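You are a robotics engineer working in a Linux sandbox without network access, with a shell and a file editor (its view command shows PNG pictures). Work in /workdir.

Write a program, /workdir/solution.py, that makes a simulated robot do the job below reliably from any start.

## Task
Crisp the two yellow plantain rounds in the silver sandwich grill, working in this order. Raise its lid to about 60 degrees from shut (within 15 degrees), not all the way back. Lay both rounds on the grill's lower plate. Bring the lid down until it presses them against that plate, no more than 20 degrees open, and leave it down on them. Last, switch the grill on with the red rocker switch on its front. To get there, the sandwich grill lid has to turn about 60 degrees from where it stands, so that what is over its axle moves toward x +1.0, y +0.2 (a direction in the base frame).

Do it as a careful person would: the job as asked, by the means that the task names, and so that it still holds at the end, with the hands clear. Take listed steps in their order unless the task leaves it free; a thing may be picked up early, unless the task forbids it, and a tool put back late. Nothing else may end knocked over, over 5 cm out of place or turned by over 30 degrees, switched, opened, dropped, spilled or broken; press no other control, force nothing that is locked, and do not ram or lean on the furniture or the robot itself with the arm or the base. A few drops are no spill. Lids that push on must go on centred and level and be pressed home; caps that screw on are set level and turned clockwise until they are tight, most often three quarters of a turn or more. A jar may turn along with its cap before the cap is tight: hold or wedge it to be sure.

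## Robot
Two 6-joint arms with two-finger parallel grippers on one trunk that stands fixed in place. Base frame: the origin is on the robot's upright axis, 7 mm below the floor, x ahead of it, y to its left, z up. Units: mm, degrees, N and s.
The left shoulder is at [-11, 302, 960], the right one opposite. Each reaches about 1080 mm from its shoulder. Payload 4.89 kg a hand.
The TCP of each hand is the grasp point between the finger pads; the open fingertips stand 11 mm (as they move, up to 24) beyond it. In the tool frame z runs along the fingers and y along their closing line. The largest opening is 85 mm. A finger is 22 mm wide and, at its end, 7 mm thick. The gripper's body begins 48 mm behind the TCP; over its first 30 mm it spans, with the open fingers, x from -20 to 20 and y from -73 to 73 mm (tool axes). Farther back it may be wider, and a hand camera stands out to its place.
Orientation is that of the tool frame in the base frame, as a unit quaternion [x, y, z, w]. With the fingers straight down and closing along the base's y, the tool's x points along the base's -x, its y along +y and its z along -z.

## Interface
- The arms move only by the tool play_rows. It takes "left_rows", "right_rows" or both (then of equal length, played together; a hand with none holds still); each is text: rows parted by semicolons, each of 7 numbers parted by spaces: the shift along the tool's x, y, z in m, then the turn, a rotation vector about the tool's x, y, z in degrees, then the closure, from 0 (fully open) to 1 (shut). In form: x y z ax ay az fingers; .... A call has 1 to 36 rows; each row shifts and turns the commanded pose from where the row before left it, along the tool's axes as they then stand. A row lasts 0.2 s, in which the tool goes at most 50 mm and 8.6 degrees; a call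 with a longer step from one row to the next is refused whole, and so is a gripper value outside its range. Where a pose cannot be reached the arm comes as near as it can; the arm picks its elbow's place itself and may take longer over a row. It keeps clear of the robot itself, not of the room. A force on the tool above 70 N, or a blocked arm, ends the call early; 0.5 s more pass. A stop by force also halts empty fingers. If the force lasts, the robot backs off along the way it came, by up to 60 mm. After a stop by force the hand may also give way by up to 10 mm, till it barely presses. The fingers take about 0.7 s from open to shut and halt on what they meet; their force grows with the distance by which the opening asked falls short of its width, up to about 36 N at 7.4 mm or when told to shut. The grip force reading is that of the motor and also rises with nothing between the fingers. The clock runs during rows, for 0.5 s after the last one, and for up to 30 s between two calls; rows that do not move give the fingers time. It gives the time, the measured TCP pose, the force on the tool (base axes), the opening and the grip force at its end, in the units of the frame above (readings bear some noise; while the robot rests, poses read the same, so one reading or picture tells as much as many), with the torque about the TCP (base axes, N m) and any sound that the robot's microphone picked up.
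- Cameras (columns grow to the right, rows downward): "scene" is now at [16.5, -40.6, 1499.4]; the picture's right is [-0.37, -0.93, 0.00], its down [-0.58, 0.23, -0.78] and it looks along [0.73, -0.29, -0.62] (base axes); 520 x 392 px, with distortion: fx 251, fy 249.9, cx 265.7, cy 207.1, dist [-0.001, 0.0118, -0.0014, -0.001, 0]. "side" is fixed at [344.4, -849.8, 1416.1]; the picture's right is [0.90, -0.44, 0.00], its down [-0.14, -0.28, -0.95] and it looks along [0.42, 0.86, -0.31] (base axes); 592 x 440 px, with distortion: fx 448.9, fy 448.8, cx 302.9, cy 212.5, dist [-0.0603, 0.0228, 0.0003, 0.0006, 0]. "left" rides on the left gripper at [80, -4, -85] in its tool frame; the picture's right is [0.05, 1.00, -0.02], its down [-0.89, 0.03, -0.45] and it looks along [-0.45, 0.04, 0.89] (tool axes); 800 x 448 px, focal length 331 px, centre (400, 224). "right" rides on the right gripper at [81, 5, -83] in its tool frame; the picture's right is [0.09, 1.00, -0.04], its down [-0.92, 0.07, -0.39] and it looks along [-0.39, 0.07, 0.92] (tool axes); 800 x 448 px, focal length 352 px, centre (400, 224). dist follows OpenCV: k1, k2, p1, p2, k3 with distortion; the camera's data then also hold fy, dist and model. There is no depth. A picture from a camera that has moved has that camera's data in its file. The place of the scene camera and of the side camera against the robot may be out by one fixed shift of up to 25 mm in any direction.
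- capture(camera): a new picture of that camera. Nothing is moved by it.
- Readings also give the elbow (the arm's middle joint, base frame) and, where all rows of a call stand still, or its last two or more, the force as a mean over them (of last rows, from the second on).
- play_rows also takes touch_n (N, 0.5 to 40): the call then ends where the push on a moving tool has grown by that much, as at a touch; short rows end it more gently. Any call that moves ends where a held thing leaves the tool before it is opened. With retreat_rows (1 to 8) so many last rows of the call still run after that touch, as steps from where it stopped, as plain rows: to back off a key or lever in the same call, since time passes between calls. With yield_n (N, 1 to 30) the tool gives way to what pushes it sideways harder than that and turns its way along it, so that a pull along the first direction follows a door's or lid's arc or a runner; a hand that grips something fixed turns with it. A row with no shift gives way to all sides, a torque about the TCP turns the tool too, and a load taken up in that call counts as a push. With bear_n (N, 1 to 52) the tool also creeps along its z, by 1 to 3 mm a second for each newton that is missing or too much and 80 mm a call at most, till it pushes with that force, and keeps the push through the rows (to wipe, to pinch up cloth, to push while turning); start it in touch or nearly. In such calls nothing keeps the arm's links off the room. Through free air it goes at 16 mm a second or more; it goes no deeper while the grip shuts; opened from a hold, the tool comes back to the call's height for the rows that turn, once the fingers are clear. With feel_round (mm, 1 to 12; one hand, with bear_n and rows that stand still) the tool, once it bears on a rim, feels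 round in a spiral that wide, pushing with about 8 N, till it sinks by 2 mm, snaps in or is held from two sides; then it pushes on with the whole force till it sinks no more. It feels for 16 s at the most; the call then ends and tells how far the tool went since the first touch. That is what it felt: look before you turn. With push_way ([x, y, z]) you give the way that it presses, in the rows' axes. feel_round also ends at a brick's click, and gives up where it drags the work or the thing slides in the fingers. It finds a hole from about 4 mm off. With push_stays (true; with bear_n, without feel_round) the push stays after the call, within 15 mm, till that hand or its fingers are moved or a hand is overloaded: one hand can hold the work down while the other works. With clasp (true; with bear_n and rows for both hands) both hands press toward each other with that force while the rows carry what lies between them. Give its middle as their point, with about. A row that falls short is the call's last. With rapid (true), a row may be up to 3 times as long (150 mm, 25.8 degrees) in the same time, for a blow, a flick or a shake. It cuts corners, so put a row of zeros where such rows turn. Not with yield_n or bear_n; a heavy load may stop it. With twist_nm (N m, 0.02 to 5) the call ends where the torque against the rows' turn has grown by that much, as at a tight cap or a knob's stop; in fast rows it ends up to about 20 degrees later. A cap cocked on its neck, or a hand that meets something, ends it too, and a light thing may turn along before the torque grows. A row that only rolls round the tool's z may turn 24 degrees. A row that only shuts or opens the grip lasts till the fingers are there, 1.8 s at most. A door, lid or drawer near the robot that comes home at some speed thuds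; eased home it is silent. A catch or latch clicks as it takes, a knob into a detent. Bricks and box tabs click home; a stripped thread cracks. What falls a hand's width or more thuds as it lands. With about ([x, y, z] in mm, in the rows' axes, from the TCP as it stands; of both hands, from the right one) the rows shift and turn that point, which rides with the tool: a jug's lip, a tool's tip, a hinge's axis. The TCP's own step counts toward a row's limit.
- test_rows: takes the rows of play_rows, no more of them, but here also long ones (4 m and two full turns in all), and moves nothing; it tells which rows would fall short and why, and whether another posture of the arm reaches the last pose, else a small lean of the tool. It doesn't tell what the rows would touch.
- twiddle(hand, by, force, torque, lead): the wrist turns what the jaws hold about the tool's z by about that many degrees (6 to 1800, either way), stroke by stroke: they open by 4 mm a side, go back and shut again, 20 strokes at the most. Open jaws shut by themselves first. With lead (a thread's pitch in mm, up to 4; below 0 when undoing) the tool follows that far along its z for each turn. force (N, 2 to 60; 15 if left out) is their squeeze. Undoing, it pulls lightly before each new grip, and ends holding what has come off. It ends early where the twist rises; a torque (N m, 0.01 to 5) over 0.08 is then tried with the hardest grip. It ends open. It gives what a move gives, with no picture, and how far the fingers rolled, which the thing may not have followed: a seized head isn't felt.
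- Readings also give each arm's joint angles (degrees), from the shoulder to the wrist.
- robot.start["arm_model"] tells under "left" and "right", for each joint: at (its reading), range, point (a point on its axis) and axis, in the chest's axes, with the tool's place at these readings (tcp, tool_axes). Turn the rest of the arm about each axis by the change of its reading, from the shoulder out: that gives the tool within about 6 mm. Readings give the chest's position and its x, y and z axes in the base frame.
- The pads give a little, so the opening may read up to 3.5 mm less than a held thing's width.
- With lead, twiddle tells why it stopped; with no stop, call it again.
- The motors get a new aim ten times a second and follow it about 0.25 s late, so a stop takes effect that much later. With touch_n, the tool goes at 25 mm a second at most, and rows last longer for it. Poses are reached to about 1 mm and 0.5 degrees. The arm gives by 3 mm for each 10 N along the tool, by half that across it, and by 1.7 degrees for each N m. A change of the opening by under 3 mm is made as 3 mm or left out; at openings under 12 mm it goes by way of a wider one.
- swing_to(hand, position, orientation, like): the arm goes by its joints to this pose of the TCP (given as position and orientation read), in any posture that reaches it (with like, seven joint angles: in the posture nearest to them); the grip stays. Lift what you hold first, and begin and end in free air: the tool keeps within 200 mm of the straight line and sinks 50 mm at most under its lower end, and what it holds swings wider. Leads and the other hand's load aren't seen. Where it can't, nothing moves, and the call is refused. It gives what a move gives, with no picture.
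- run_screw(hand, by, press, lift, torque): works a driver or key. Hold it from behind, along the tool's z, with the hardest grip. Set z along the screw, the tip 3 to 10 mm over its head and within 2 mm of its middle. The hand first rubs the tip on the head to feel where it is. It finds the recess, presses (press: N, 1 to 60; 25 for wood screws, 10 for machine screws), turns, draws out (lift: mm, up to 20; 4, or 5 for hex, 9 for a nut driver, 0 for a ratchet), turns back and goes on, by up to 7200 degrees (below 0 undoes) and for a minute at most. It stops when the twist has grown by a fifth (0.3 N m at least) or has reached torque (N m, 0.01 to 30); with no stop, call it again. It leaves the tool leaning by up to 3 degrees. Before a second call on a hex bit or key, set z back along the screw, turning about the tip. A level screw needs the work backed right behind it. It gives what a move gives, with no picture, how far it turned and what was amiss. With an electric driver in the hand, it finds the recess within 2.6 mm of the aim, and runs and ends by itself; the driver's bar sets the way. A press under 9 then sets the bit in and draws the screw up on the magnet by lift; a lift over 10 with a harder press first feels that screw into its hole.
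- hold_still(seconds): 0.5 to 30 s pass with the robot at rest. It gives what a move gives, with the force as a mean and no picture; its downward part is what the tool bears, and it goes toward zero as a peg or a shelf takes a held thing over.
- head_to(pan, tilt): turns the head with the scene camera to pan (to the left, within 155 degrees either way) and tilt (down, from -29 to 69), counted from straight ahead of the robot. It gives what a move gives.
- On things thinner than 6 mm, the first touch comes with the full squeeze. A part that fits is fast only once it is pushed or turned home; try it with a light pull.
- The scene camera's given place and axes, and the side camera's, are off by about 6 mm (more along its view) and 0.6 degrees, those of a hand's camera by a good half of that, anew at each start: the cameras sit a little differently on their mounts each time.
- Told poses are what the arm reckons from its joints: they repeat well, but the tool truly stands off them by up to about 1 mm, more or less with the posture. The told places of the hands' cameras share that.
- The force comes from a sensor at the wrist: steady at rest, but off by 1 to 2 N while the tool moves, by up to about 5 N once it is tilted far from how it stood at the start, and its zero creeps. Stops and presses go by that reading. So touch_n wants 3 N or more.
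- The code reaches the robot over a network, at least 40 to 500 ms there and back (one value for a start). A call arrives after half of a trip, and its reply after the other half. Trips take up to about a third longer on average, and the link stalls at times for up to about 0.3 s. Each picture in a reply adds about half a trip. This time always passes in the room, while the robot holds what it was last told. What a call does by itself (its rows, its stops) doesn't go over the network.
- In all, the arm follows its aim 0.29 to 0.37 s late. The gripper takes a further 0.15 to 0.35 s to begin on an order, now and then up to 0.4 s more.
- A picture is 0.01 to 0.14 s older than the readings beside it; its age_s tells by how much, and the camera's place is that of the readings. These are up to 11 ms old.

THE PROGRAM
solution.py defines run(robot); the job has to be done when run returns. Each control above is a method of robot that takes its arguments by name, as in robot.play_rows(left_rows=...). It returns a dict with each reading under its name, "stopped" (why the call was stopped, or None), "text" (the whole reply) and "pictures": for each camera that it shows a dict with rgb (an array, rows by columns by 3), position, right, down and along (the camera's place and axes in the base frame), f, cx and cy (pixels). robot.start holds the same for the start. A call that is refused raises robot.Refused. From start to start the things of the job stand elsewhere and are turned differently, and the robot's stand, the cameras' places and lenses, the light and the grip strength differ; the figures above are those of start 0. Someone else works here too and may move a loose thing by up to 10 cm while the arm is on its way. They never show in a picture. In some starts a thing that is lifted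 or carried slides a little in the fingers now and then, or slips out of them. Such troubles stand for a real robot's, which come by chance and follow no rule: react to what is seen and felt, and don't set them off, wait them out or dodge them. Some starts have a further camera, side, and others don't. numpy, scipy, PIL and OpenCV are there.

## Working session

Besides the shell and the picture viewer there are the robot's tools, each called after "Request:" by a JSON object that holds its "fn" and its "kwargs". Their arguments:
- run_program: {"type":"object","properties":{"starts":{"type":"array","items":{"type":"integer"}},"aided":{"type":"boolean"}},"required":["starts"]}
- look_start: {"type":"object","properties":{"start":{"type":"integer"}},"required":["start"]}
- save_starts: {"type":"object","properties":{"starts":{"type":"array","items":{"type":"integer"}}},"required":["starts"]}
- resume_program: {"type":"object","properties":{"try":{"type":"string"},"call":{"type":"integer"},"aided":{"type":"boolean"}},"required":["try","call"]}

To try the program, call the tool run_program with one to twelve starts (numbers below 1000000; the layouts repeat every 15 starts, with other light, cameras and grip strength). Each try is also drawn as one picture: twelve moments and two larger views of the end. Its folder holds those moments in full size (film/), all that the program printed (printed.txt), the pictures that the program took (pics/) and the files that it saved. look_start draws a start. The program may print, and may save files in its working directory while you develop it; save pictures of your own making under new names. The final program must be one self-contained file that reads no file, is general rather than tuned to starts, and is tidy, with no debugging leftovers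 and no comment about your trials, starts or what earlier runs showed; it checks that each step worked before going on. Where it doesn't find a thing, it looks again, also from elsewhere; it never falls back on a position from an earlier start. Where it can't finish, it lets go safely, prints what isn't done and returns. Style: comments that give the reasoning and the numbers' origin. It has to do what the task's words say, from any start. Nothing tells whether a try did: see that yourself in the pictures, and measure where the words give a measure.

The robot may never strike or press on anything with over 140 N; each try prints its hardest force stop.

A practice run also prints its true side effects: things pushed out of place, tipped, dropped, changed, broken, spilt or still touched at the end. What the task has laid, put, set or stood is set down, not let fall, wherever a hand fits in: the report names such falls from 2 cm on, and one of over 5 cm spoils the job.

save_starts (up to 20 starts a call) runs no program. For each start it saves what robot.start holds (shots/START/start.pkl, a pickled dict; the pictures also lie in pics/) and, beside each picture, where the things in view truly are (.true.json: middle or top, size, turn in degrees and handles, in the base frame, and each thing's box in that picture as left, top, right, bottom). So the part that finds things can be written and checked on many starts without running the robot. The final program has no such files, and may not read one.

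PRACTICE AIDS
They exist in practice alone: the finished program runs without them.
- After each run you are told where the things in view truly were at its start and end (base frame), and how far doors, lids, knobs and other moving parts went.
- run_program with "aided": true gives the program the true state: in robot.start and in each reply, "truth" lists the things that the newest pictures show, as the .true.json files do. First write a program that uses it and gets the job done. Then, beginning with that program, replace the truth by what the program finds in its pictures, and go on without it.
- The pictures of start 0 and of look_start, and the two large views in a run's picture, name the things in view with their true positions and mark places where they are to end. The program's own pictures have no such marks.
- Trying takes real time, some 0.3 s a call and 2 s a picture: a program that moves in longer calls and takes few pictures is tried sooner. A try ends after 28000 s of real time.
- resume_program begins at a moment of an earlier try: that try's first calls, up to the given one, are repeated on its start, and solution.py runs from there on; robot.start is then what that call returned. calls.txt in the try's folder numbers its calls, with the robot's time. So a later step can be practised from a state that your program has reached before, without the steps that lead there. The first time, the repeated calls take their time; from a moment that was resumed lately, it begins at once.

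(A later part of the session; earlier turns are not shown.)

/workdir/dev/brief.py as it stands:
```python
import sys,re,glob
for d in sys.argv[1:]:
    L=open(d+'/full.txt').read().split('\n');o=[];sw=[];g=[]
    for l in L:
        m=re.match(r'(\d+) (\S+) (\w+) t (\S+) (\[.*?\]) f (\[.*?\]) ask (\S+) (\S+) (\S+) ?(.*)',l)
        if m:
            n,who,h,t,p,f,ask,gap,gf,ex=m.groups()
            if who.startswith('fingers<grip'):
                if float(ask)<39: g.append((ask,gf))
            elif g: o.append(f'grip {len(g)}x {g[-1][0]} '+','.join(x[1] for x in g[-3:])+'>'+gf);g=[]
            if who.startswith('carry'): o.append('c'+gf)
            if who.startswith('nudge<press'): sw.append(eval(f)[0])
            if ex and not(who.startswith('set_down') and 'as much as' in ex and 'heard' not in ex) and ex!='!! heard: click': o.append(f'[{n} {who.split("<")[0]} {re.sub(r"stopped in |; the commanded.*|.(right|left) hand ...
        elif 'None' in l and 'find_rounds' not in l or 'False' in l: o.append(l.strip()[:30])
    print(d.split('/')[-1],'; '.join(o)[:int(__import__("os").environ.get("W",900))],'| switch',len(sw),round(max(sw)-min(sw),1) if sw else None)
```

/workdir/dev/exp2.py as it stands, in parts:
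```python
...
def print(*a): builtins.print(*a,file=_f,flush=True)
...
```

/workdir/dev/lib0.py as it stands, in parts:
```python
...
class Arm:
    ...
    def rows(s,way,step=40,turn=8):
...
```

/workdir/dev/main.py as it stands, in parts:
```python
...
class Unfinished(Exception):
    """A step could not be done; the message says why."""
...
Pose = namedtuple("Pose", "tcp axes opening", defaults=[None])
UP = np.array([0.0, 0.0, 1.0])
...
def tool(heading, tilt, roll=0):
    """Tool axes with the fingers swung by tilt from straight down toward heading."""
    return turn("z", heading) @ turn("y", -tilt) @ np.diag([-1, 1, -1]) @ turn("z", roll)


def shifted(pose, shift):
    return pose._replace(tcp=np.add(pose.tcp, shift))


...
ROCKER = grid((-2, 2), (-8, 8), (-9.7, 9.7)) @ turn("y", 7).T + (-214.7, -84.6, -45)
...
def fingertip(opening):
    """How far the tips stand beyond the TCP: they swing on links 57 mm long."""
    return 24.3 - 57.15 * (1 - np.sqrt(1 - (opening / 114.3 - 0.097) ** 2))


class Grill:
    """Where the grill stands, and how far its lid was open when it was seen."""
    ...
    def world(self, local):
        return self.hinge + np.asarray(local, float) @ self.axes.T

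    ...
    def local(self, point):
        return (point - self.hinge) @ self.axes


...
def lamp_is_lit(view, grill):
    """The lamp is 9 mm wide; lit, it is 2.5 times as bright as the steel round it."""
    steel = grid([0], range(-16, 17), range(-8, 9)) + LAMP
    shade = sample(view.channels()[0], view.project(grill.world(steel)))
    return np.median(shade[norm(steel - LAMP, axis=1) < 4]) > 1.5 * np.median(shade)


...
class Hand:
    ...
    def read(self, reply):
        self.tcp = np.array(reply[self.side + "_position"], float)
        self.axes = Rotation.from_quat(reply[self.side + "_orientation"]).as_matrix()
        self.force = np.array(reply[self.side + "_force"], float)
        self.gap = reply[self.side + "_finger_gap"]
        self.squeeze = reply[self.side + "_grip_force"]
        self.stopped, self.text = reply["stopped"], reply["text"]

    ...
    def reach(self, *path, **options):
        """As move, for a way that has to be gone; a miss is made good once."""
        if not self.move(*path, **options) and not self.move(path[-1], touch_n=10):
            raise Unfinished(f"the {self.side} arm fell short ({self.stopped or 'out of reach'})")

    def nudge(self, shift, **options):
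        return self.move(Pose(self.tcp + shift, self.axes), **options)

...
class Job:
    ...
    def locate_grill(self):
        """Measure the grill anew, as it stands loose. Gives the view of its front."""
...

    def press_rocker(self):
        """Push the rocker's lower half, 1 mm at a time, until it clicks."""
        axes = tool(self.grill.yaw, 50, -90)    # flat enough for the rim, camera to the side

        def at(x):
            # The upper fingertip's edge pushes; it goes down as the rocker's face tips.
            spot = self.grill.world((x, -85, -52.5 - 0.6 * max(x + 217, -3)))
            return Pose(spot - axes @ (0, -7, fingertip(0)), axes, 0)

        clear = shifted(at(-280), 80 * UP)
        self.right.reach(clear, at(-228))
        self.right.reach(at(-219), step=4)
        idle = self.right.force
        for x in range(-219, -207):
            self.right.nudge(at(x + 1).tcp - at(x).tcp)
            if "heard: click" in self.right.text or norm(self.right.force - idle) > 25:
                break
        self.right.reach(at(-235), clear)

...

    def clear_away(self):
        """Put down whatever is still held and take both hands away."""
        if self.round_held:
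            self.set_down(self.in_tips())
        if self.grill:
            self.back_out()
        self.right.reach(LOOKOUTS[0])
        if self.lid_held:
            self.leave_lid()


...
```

```bash
cd /workdir/dev && ls ../runs/019_start404; cat > sw.py <<'E'
import sys,re,glob,pickle,numpy as np,main as M
from scipy.spatial.transform import Rotation
np.set_printoptions(suppress=True,precision=1,linewidth=200)
for d in sys.argv[1:]:
    g=None;rows=[]
    for l in open(d+'/full.txt'):
        m=re.search(r'find_grill G\[(.*?)\] (\S+)',l)
        if m and not rows: g=M.Grill(np.array(m[1].split(),float),float(m[2]))
        m=re.match(r'(\d+) (\S+) (\w+) t (\S+) (\[.*?\]) f (\[.*?\])',l)
        if m and 'press_rocker' in m[2]: rows.append((np.array(eval(m[5])),np.array(eval(m[6])),'click' in l))
    if not rows: continue
    A=M.tool(g.yaw,50,-90);tip=lambda p:g.local(p+A@(0,-7,M.fingertip(0)))
    f0=rows[1][1];o=[]
    for p,f,c in rows[1:-1]:
        t=tip(p);F=(f-f0)@g.axes
        if abs(F[0])>0.8 or c: o.append('%.1f,%.1f:%.0f,%.0f%s'%(t[0]+217,t[2]+45,-F[0],F[2],'*'*c))
    print(d[-7:].strip('star'),'z0 %.1f |'%(tip(rows[1][0])[2]+45),' '.join(o))
E
python3 sw.py ../runs/019* ../runs/017* ../runs/014* ../runs/009* ../runs/008*
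```

```text
calls.pkl
calls.txt
film
film.png
full.txt
pics
printed.txt
solution.py
402 z0 -6.5 | 0.3,-7.5:1,0 0.7,-7.5:3,2 1.1,-7.6:6,2 1.7,-7.7:7,3 2.4,-8.6:8,4*
403 z0 -6.6 | 1.0,-8.1:1,2 1.4,-8.2:5,2 2.5,-9.6:6,2*
404 z0 -6.3 | 2.1,-10.2:1,-2 2.5,-10.6:3,-4 2.7,-11.2:5,-3 2.7,-11.2:8,-3 2.7,-11.3:11,-2 3.4,-11.4:14,1 3.8,-11.4:14,1 6.4,-12.2:11,1*
405 z0 -5.5 | 1.1,-6.8:2,2 1.2,-7.1:5,3 1.4,-7.2:6,4 2.6,-8.8:6,2*
410 z0 -7.2 | 0.5,-8.0:2,0 0.8,-8.1:4,2 2.4,-9.1:3,1*
412 z0 -6.8 | 0.9,-7.8:1,0 1.1,-7.8:2,2 1.5,-8.2:5,2 3.0,-9.4:6,2*
300 z0 -5.9 | 0.6,-7.9:1,1 1.0,-8.0:3,2 1.3,-8.1:5,2 3.0,-9.4:3,1*
301 z0 -6.8 | 0.8,-7.7:2,1 2.6,-8.8:10,4*
302 z0 -5.8 | 0.7,-8.0:3,-1 1.2,-8.2:5,0 2.1,-8.8:5,1*
303 z0 -7.2 | 0.9,-7.7:1,0 1.3,-8.1:3,1 1.4,-8.1:5,2 3.0,-9.6:5,1*
304 z0 -6.4 | 1.0,-7.3:2,0 1.0,-7.4:4,2 1.4,-7.5:6,4 2.6,-8.6:6,2*
305 z0 -6.6 | 1.2,-8.5:3,2 1.4,-8.3:4,2 1.7,-8.4:7,4 3.0,-9.8:8,2*
306 z0 -6.4 | 0.7,-8.4:2,2 2.6,-9.4:1,1*
307 z0 -5.6 | 0.8,-7.5:1,0 1.1,-7.6:3,2 1.5,-7.7:5,2 2.7,-8.8:7,2*
308 z0 -6.4 | 1.1,-8.5:2,0 1.4,-8.3:3,2 1.7,-8.4:6,2 3.1,-9.4:5,1*
309 z0 -6.0 | 0.4,-7.5:2,0 2.0,-8.5:3,0*
310 z0 -6.1 | 0.7,-8.7:2,1 2.8,-9.7:0,-0*
311 z0 -6.3 | 0.4,-7.7:3,2 0.7,-7.7:4,2 2.0,-9.0:4,2*
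13 z0 -6.7 | 0.5,-7.3:3,1 0.7,-7.4:3,2 2.1,-9.1:3,1*
14 z0 -5.8 | -0.0,-7.6:1,1 0.3,-7.6:3,1 0.6,-7.6:6,3 0.8,-7.7:7,4 2.1,-9.2:7,3*
_start2 z0 -6.4 | 0.1,-8.3:1,0 0.4,-8.6:2,1 2.3,-9.4:2,0*
_start6 z0 -6.1 | 1.2,-8.1:3,2 1.5,-8.2:4,2 3.0,-9.5:3,2*
_start9 z0 -7.2 | 0.6,-8.7:1,2 1.1,-9.2:2,2 2.4,-10.1:2,0*
13 z0 -6.2 | 0.1,-8.2:1,1 0.6,-8.4:3,2 2.0,-8.9:3,2*
14 z0 -5.9 | 0.7,-7.6:2,1 1.0,-7.9:2,2 1.5,-8.0:6,2 2.5,-9.4:6,2*
_start2 z0 -5.9 | 0.6,-7.5:1,1 0.7,-7.7:2,2 2.2,-8.5:3,0*
_start3 z0 -6.5 | 0.9,-8.3:3,2 1.2,-8.3:6,2 2.4,-9.4:7,2*
_start4 z0 -5.7 | 1.4,-7.9:3,-0 1.5,-8.0:4,2 2.7,-8.5:4,1*
_start9 z0 -6.8 | 0.2,-7.8:2,2 1.9,-8.9:2,1*
_start0 z0 -6.3 | 0.8,-7.6:2,2 1.1,-7.8:4,2 2.3,-8.5:4,2*
_start1 z0 -6.4 | -0.0,-7.3:1,0 0.3,-7.3:3,3 0.4,-7.4:5,2 1.9,-8.6:6,2*
11 z0 -5.9 | 0.8,-7.9:1,0 1.2,-8.0:4,2 1.4,-7.9:6,4 1.5,-8.0:7,4 2.8,-9.3:7,2*
12 z0 -6.6 | -0.1,-7.5:1,-0 0.3,-7.6:3,-0 0.8,-8.0:5,2 1.9,-8.8:5,1*
13 z0 -6.1 | 0.3,-7.9:3,-0 1.0,-8.5:1,0 1.6,-9.0:3,1*
_start5 z0 -7.5 | 2.3,-9.4:2,2 2.6,-9.4:5,3 4.1,-10.6:5,2*
```

```bash
cd /workdir/dev && cp main.py main_v3.py && python3 - <<'E'
s=open('main.py').read()
a=s.index("    def press_rocker(self):");b=s.index("    def clear_away(self):")
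new='''    def press_rocker(self, height):
        """Push the rocker at this height over its middle, 1 mm at a time, till it clicks."""
        axes = tool(self.grill.yaw, 50, -90)    # flat enough for the rim, camera to the side
        edge = axes @ (0, -7, fingertip(0))     # of the upper fingertip, which pushes
        face = ROCKER.mean(0) + (-2, 0, height)

        def at(depth):
            # The face goes down as it tips, over a travel of 2 mm.
            spot = face + (depth, 0, -0.6 * np.clip(depth, 0, 2.5))
            return Pose(self.grill.world(spot) - edge, axes, 0)

        clear = shifted(at(-63), 80 * UP)
        self.right.reach(clear, at(-11))
        self.right.reach(at(-2), step=4)
        idle = self.right.force
        for _ in range(10):
            # Aimed anew from the measured place, so that the steps' errors don't add up.
            depth = self.grill.local(self.right.tcp + edge)[0] - face[0]
            self.right.nudge(at(depth + 1).tcp - self.right.tcp)
            if "heard: click" in self.right.text or norm(self.right.force - idle) > 25:
                break
        self.right.reach(at(-18), clear)

    def switch_on(self):
        # Low for leverage, yet 2.5 mm inside the rocker's edge; then higher and lower.
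        for height in (-7.2, -5.5, -8.5):
            self.press_rocker(height)
            if lamp_is_lit(self.locate_grill(), self.grill):
                return
        raise Unfinished("the pilot lamp stays dark")

'''
open('main.py','w').write(s[:a]+new+s[b:])
E
python3 -c "import main" && cat main.py tail_dev.py > ../solution.py
```

```text
(no output)
```

Request:
{"fn": "run_program", "kwargs": {"starts": [404,416,421,423,424,426]}}

```text
start 404: the program ran to its end; ended at 166 s after 96 calls; force stops 0; side effects: none; picture: runs/020_start404/film.png
truly, at the start (base frame, mm): sandwich grill lid middle [883.0, -144.0, 994.0], turned to -0.0 degrees (shut 0.0, open 100.0); fried plantain round middle [748.0, -554.0, 916.0], turned 117.0 degrees; fried plantain round middle [718.0, -401.0, 916.0], turned -8.0 degrees; sandwich grill switch middle [799.0, -243.0, 933.0], turned to -7.0 degrees (shut -7.0, open 7.0)
truly, at the end (base frame, mm): sandwich grill lid middle [885.0, -143.0, 1005.0], turned to 5.7 degrees (shut 0.0, open 100.0); fried plantain round middle [880.0, -180.0, 976.0], turned 172.0 degrees; sandwich grill plate top [890.0, -143.0, 963.0], turned -81.0 degrees; fried plantain round middle [867.0, -118.0, 976.0], turned 35.0 degrees; sandwich grill switch middle [799.0, -243.0, 933.0], turned to 7.0 degrees (shut -7.0, open 7.0); front right burner grate middle [532.0, 214.0, 916.0], turned -97.0 degrees; front right burner cap middle [532.0, 214.0, 915.0], turned -97.0 degrees; back right burner knob middle [382.0, 239.0, 829.0], turned to 0.0 degrees (shut 0.0, open 190.0); front right burner knob middle [389.0, 153.0, 829.0], turned to 0.0 degrees (shut 0.0, open 190.0)
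truly, parts that move: sandwich grill lid turns from 0 (shut) to 100 (open) degrees: -0 at the start, -0 to 59.6 on the way, 5.7 at the end; sandwich grill switch turns from -7 (shut) to 7 (open) degrees: -7 at the start, -7 to 7 on the way, 7 at the end; back right burner knob turns from 0 (shut) to 190 (open) degrees: 0 at the start, 0 to 0 on the way, 0 at the end; front right burner knob turns from 0 (shut) to 190 (open) degrees: 0 at the start, 0 to 0 on the way, 0 at the end; coffee maker switch turns from -7 (shut) to 7 (open) degrees: -7 at the start, -7 to -7 on the way, -7 at the end; coffee maker lid turns from 0 (shut) to 100 (open) degrees: -0 at the start, -0 to -0 on the way, -0 at the end; microwave door turns from 0 (shut) to 100 (open) degrees: 0 at the start, 0 to 0 on the way, 0 at the end; left hot plate knob turns from 0 (shut) to 180 (open) degrees: 0 at the start, 0 to 0 on the way, 0 at the end
Done: the lid lies on both rounds at 5 degrees, the lamp is lit.

start 416: the program ran to its end; ended at 166 s after 102 calls; force stops 0; side effects: none; picture: runs/020_start416/film.png
truly, at the start (base frame, mm): sandwich grill lid middle [805.0, -262.0, 998.0], turned to -0.0 degrees (shut 0.0, open 100.0); fried plantain round middle [468.0, -524.0, 919.0], turned 177.0 degrees; fried plantain round middle [592.0, -519.0, 919.0], turned 65.0 degrees; sandwich grill switch middle [702.0, -342.0, 936.0], turned to -7.0 degrees (shut -7.0, open 7.0); front right burner grate middle [541.0, 152.0, 920.0], turned -97.0 degrees; front right burner cap middle [541.0, 152.0, 918.0], turned -97.0 degrees
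truly, at the end (base frame, mm): sandwich grill lid middle [807.0, -262.0, 1009.0], turned to 5.5 degrees (shut 0.0, open 100.0); fried plantain round middle [796.0, -231.0, 979.0], turned -137.0 degrees; sandwich grill plate top [812.0, -262.0, 966.0], turned -93.0 degrees; fried plantain round middle [795.0, -296.0, 979.0], turned 108.0 degrees; sandwich grill switch middle [703.0, -342.0, 936.0], turned to 7.0 degrees (shut -7.0, open 7.0); front right burner grate middle [541.0, 152.0, 920.0], turned -97.0 degrees; front right burner cap middle [541.0, 152.0, 918.0], turned -97.0 degrees; back right burner knob middle [391.0, 214.0, 832.0], turned to 0.0 degrees (shut 0.0, open 190.0); front right burner knob middle [381.0, 128.0, 832.0], turned to 0.0 degrees (shut 0.0, open 190.0); oven dial middle [407.0, 353.0, 828.0], turned to 0.0 degrees (shut 0.0, open 280.0)
truly, parts that move: sandwich grill lid turns from 0 (shut) to 100 (open) degrees: -0 at the start, -0 to 60 on the way, 5.5 at the end; sandwich grill switch turns from -7 (shut) to 7 (open) degrees: -7 at the start, -7 to 7 on the way, 7 at the end; back right burner knob turns from 0 (shut) to 190 (open) degrees: 0 at the start, 0 to 0 on the way, 0 at the end; front right burner knob turns from 0 (shut) to 190 (open) degrees: 0 at the start, 0 to 0 on the way, 0 at the end; oven dial turns from 0 (shut) to 280 (open) degrees: 0 at the start, 0 to 0 on the way, 0 at the end; coffee maker switch turns from -7 (shut) to 7 (open) degrees: -7 at the start, -7 to -7 on the way, -7 at the end; coffee maker lid turns from 0 (shut) to 100 (open) degrees: -0 at the start, -0 to -0 on the way, -0 at the end; microwave door turns from 0 (shut) to 100 (open) degrees: 0 at the start, 0 to 0 on the way, 0 at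 the end
Done: the lid lies on both rounds at 5 degrees, the lamp is lit.

start 421: the program ran to its end; ended at 191 s after 101 calls; force stops 0; side effects: none; picture: runs/020_start421/film.png
truly, at the start (base frame, mm): sandwich grill lid middle [873.0, -200.0, 995.0], turned to -0.0 degrees (shut 0.0, open 100.0); fried plantain round middle [524.0, -381.0, 916.0], turned -39.0 degrees; fried plantain round middle [637.0, -306.0, 916.0], turned 127.0 degrees; sandwich grill switch middle [782.0, -293.0, 933.0], turned to -7.0 degrees (shut -7.0, open 7.0)
truly, at the end (base frame, mm): sandwich grill lid middle [875.0, -200.0, 1006.0], turned to 5.6 degrees (shut 0.0, open 100.0); fried plantain round middle [861.0, -170.0, 976.0], turned -4.0 degrees; sandwich grill plate top [880.0, -199.0, 963.0], turned -85.0 degrees; fried plantain round middle [867.0, -235.0, 976.0], turned 156.0 degrees; sandwich grill switch middle [782.0, -293.0, 933.0], turned to 7.0 degrees (shut -7.0, open 7.0); front right burner grate middle [552.0, 181.0, 917.0], turned -90.0 degrees; front right burner cap middle [552.0, 181.0, 915.0], turned -90.0 degrees; back right burner knob middle [401.0, 218.0, 829.0], turned to 0.0 degrees (shut 0.0, open 190.0); front right burner knob middle [402.0, 131.0, 829.0], turned to 0.0 degrees (shut 0.0, open 190.0)
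truly, parts that move: sandwich grill lid turns from 0 (shut) to 100 (open) degrees: -0 at the start, -0 to 59.9 on the way, 5.6 at the end; sandwich grill switch turns from -7 (shut) to 7 (open) degrees: -7 at the start, -7 to 7 on the way, 7 at the end; back right burner knob turns from 0 (shut) to 190 (open) degrees: 0 at the start, 0 to 0 on the way, 0 at the end; front right burner knob turns from 0 (shut) to 190 (open) degrees: 0 at the start, 0 to 0 on the way, 0 at the end; coffee maker switch turns from -7 (shut) to 7 (open) degrees: -7 at the start, -7 to -7 on the way, -7 at the end; coffee maker lid turns from 0 (shut) to 100 (open) degrees: -0 at the start, -0 to -0 on the way, -0 at the end
Done: the lid lies on both rounds at 6 degrees, the lamp is lit.

start 423: the program ran to its end; ended at 175 s after 103 calls; force stops 0; side effects: none; picture: runs/020_start423/film.png
truly, at the start (base frame, mm): sandwich grill lid middle [830.0, -136.0, 1011.0], turned to -0.0 degrees (shut 0.0, open 100.0); fried plantain round middle [597.0, -528.0, 933.0], turned 54.0 degrees; fried plantain round middle [611.0, -155.0, 933.0], turned 99.0 degrees; sandwich grill switch middle [744.0, -234.0, 950.0], turned to -7.0 degrees (shut -7.0, open 7.0)
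truly, at the end (base frame, mm): sandwich grill lid middle [832.0, -135.0, 1022.0], turned to 5.4 degrees (shut 0.0, open 100.0); fried plantain round middle [812.0, -106.0, 993.0], turned 109.0 degrees; fried plantain round middle [821.0, -172.0, 993.0], turned 117.0 degrees; sandwich grill switch middle [744.0, -234.0, 950.0], turned to 7.0 degrees (shut -7.0, open 7.0); front right burner grate middle [490.0, 216.0, 933.0], turned -83.0 degrees; front right burner cap middle [490.0, 216.0, 932.0], turned -83.0 degrees; front right burner knob middle [341.0, 168.0, 846.0], turned to 0.0 degrees (shut 0.0, open 190.0); back right burner knob middle [334.0, 255.0, 846.0], turned to 0.0 degrees (shut 0.0, open 190.0)
truly, parts that move: sandwich grill lid turns from 0 (shut) to 100 (open) degrees: -0 at the start, -0 to 59.9 on the way, 5.4 at the end; sandwich grill switch turns from -7 (shut) to 7 (open) degrees: -7 at the start, -7 to 7 on the way, 7 at the end; front right burner knob turns from 0 (shut) to 190 (open) degrees: 0 at the start, 0 to 0 on the way, 0 at the end; back right burner knob turns from 0 (shut) to 190 (open) degrees: 0 at the start, 0 to 0 on the way, 0 at the end; coffee maker switch turns from -7 (shut) to 7 (open) degrees: -7 at the start, -7 to -7 on the way, -7 at the end; coffee maker lid turns from 0 (shut) to 100 (open) degrees: -0 at the start, -0 to -0 on the way, -0 at the end; microwave door turns from 0 (shut) to 100 (open) degrees: 0 at the start, 0 to 0 on the way, 0 at the end; left hot plate knob turns from 0 (shut) to 180 (open) degrees: 0 at the start, 0 to 0 on the way, 0 at the end
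Done: the lid lies on both rounds at 5 degrees, the lamp is lit.

start 424: the program ran to its end; ended at 178 s after 97 calls; force stops 0; side effects: none; picture: runs/020_start424/film.png
truly, at the start (base frame, mm): sandwich grill lid middle [850.0, -135.0, 1003.0], turned to -0.0 degrees (shut 0.0, open 100.0); fried plantain round middle [642.0, -188.0, 925.0], turned 27.0 degrees; fried plantain round middle [506.0, -401.0, 925.0], turned 124.0 degrees; sandwich grill switch middle [763.0, -232.0, 942.0], turned to -7.0 degrees (shut -7.0, open 7.0); front right burner grate middle [517.0, 229.0, 925.0], turned -82.0 degrees; front right burner cap middle [517.0, 229.0, 924.0], turned -82.0 degrees
truly, at the end (base frame, mm): sandwich grill lid middle [852.0, -135.0, 1014.0], turned to 5.6 degrees (shut 0.0, open 100.0); fried plantain round middle [843.0, -172.0, 984.0], turned 47.0 degrees; sandwich grill plate top [857.0, -134.0, 972.0], turned -83.0 degrees; fried plantain round middle [836.0, -109.0, 984.0], turned 163.0 degrees; sandwich grill switch middle [763.0, -232.0, 941.0], turned to 7.0 degrees (shut -7.0, open 7.0); front right burner grate middle [517.0, 229.0, 925.0], turned -82.0 degrees; front right burner cap middle [517.0, 229.0, 924.0], turned -82.0 degrees; front right burner knob middle [366.0, 177.0, 838.0], turned to 0.0 degrees (shut 0.0, open 190.0); back right burner knob middle [361.0, 264.0, 838.0], turned to 0.0 degrees (shut 0.0, open 190.0)
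truly, parts that move: sandwich grill lid turns from 0 (shut) to 100 (open) degrees: -0 at the start, -0 to 59.5 on the way, 5.6 at the end; sandwich grill switch turns from -7 (shut) to 7 (open) degrees: -7 at the start, -7 to 7 on the way, 7 at the end; front right burner knob turns from 0 (shut) to 190 (open) degrees: 0 at the start, 0 to 0 on the way, 0 at the end; back right burner knob turns from 0 (shut) to 190 (open) degrees: 0 at the start, 0 to 0 on the way, 0 at the end; coffee maker switch turns from -7 (shut) to 7 (open) degrees: -7 at the start, -7 to -7 on the way, -7 at the end; coffee maker lid turns from 0 (shut) to 100 (open) degrees: -0 at the start, -0 to -0 on the way, -0 at the end
Done: the lid lies on both rounds at 6 degrees, the lamp is lit.

start 426: the program ran to its end; ended at 154 s after 96 calls; force stops 0; side effects: none; picture: runs/020_start426/film.png
truly, at the start (base frame, mm): sandwich grill lid middle [882.0, -72.0, 1001.0], turned to -0.0 degrees (shut 0.0, open 100.0); fried plantain round middle [618.0, -372.0, 923.0], turned -1.0 degrees; fried plantain round middle [556.0, -230.0, 923.0], turned 93.0 degrees; sandwich grill switch middle [798.0, -171.0, 940.0], turned to -7.0 degrees (shut -7.0, open 7.0)
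truly, at the end (base frame, mm): sandwich grill lid middle [884.0, -71.0, 1012.0], turned to 5.5 degrees (shut 0.0, open 100.0); fried plantain round middle [875.0, -109.0, 983.0], turned 37.0 degrees; sandwich grill plate top [889.0, -70.0, 970.0], turned -81.0 degrees; fried plantain round middle [866.0, -45.0, 983.0], turned 117.0 degrees; sandwich grill switch middle [798.0, -171.0, 940.0], turned to 7.0 degrees (shut -7.0, open 7.0); front right burner grate middle [543.0, 280.0, 923.0], turned -85.0 degrees; front right burner cap middle [543.0, 280.0, 922.0], turned -85.0 degrees; front right burner knob middle [389.0, 226.0, 836.0], turned to 0.0 degrees (shut 0.0, open 190.0); back right burner knob middle [382.0, 312.0, 836.0], turned to 0.0 degrees (shut 0.0, open 190.0)
truly, parts that move: sandwich grill lid turns from 0 (shut) to 100 (open) degrees: -0 at the start, -0 to 59.8 on the way, 5.5 at the end; sandwich grill switch turns from -7 (shut) to 7 (open) degrees: -7 at the start, -7 to 7 on the way, 7 at the end; front right burner knob turns from 0 (shut) to 190 (open) degrees: 0 at the start, 0 to 0 on the way, 0 at the end; back right burner knob turns from 0 (shut) to 190 (open) degrees: 0 at the start, 0 to 0 on the way, 0 at the end; coffee maker switch turns from -7 (shut) to 7 (open) degrees: -7 at the start, -7 to -7 on the way, -7 at the end; coffee maker lid turns from 0 (shut) to 100 (open) degrees: -0 at the start, -0 to -0 on the way, -0 at the end; microwave door turns from 0 (shut) to 100 (open) degrees: 0 at the start, 0 to 0 on the way, 0 at the end
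Done: the lid lies on both rounds at 5 degrees, the lamp is lit.
```

```bash
cd /workdir/dev && python3 sw.py ../runs/020*; python3 brief.py ../runs/020*
```

```text
404 z0 -6.9 | 1.8,-7.9:2,0 2.0,-8.0:3,2 2.4,-8.1:5,2 3.8,-9.7:4,2*
416 z0 -7.4 | 0.4,-7.6:3,1 0.5,-7.6:4,1 1.0,-7.6:7,2 1.1,-7.6:8,3 2.1,-8.4:10,3*
421 z0 -7.2 | 1.5,-8.0:2,-1 2.3,-8.3:3,-0 3.2,-8.9:4,1*
423 z0 -7.2 | 0.6,-7.0:3,-0 0.9,-7.1:5,1 1.5,-7.7:5,1 2.1,-8.6:6,2*
424 z0 -6.6 | 0.7,-7.7:2,0 0.6,-7.8:5,-0 0.9,-7.8:7,0 2.2,-8.3:7,-1*
426 z0 -7.6 | 0.1,-6.3:-1,0 0.7,-7.4:1,1 1.0,-7.5:4,2 2.5,-9.1:4,2*
020_start404 grip 5x 35.5 0.0,0.1,1.5>0.9; c1.2; grip 11x 34.6 0.9,0.6,0.7>1.1; c0.1 | switch 7 4.8
020_start416 grip 8x 34.8 0.0,1.0,1.4>0.6; c0.8; grip 11x 34.5 1.0,0.5,1.1>0.1; c0.8 | switch 7 10.2
020_start421 grip 10x 34.7 0.1,0.0,1.3>1.1; c1.2; grip 9x 34.8 0.1,0.0,1.1>1.1; c1.0 | switch 6 3.9
020_start423 grip 8x 34.4 0.0,0.1,1.4>0.7; c1.4; grip 12x 34.5 0.6,0.5,2.2>1.4; c2.1 | switch 6 5.0
020_start424 grip 8x 34.8 0.5,0.5,1.0>1.3; c1.1; grip 9x 34.8 0.9,0.5,1.5>0.9; c1.6 | switch 6 6.8
020_start426 grip 8x 34.8 0.4,0.0,1.4>1.4; c1.2; grip 9x 34.8 0.7,0.2,1.4>1.7; c1.7 | switch 5 5.4
```

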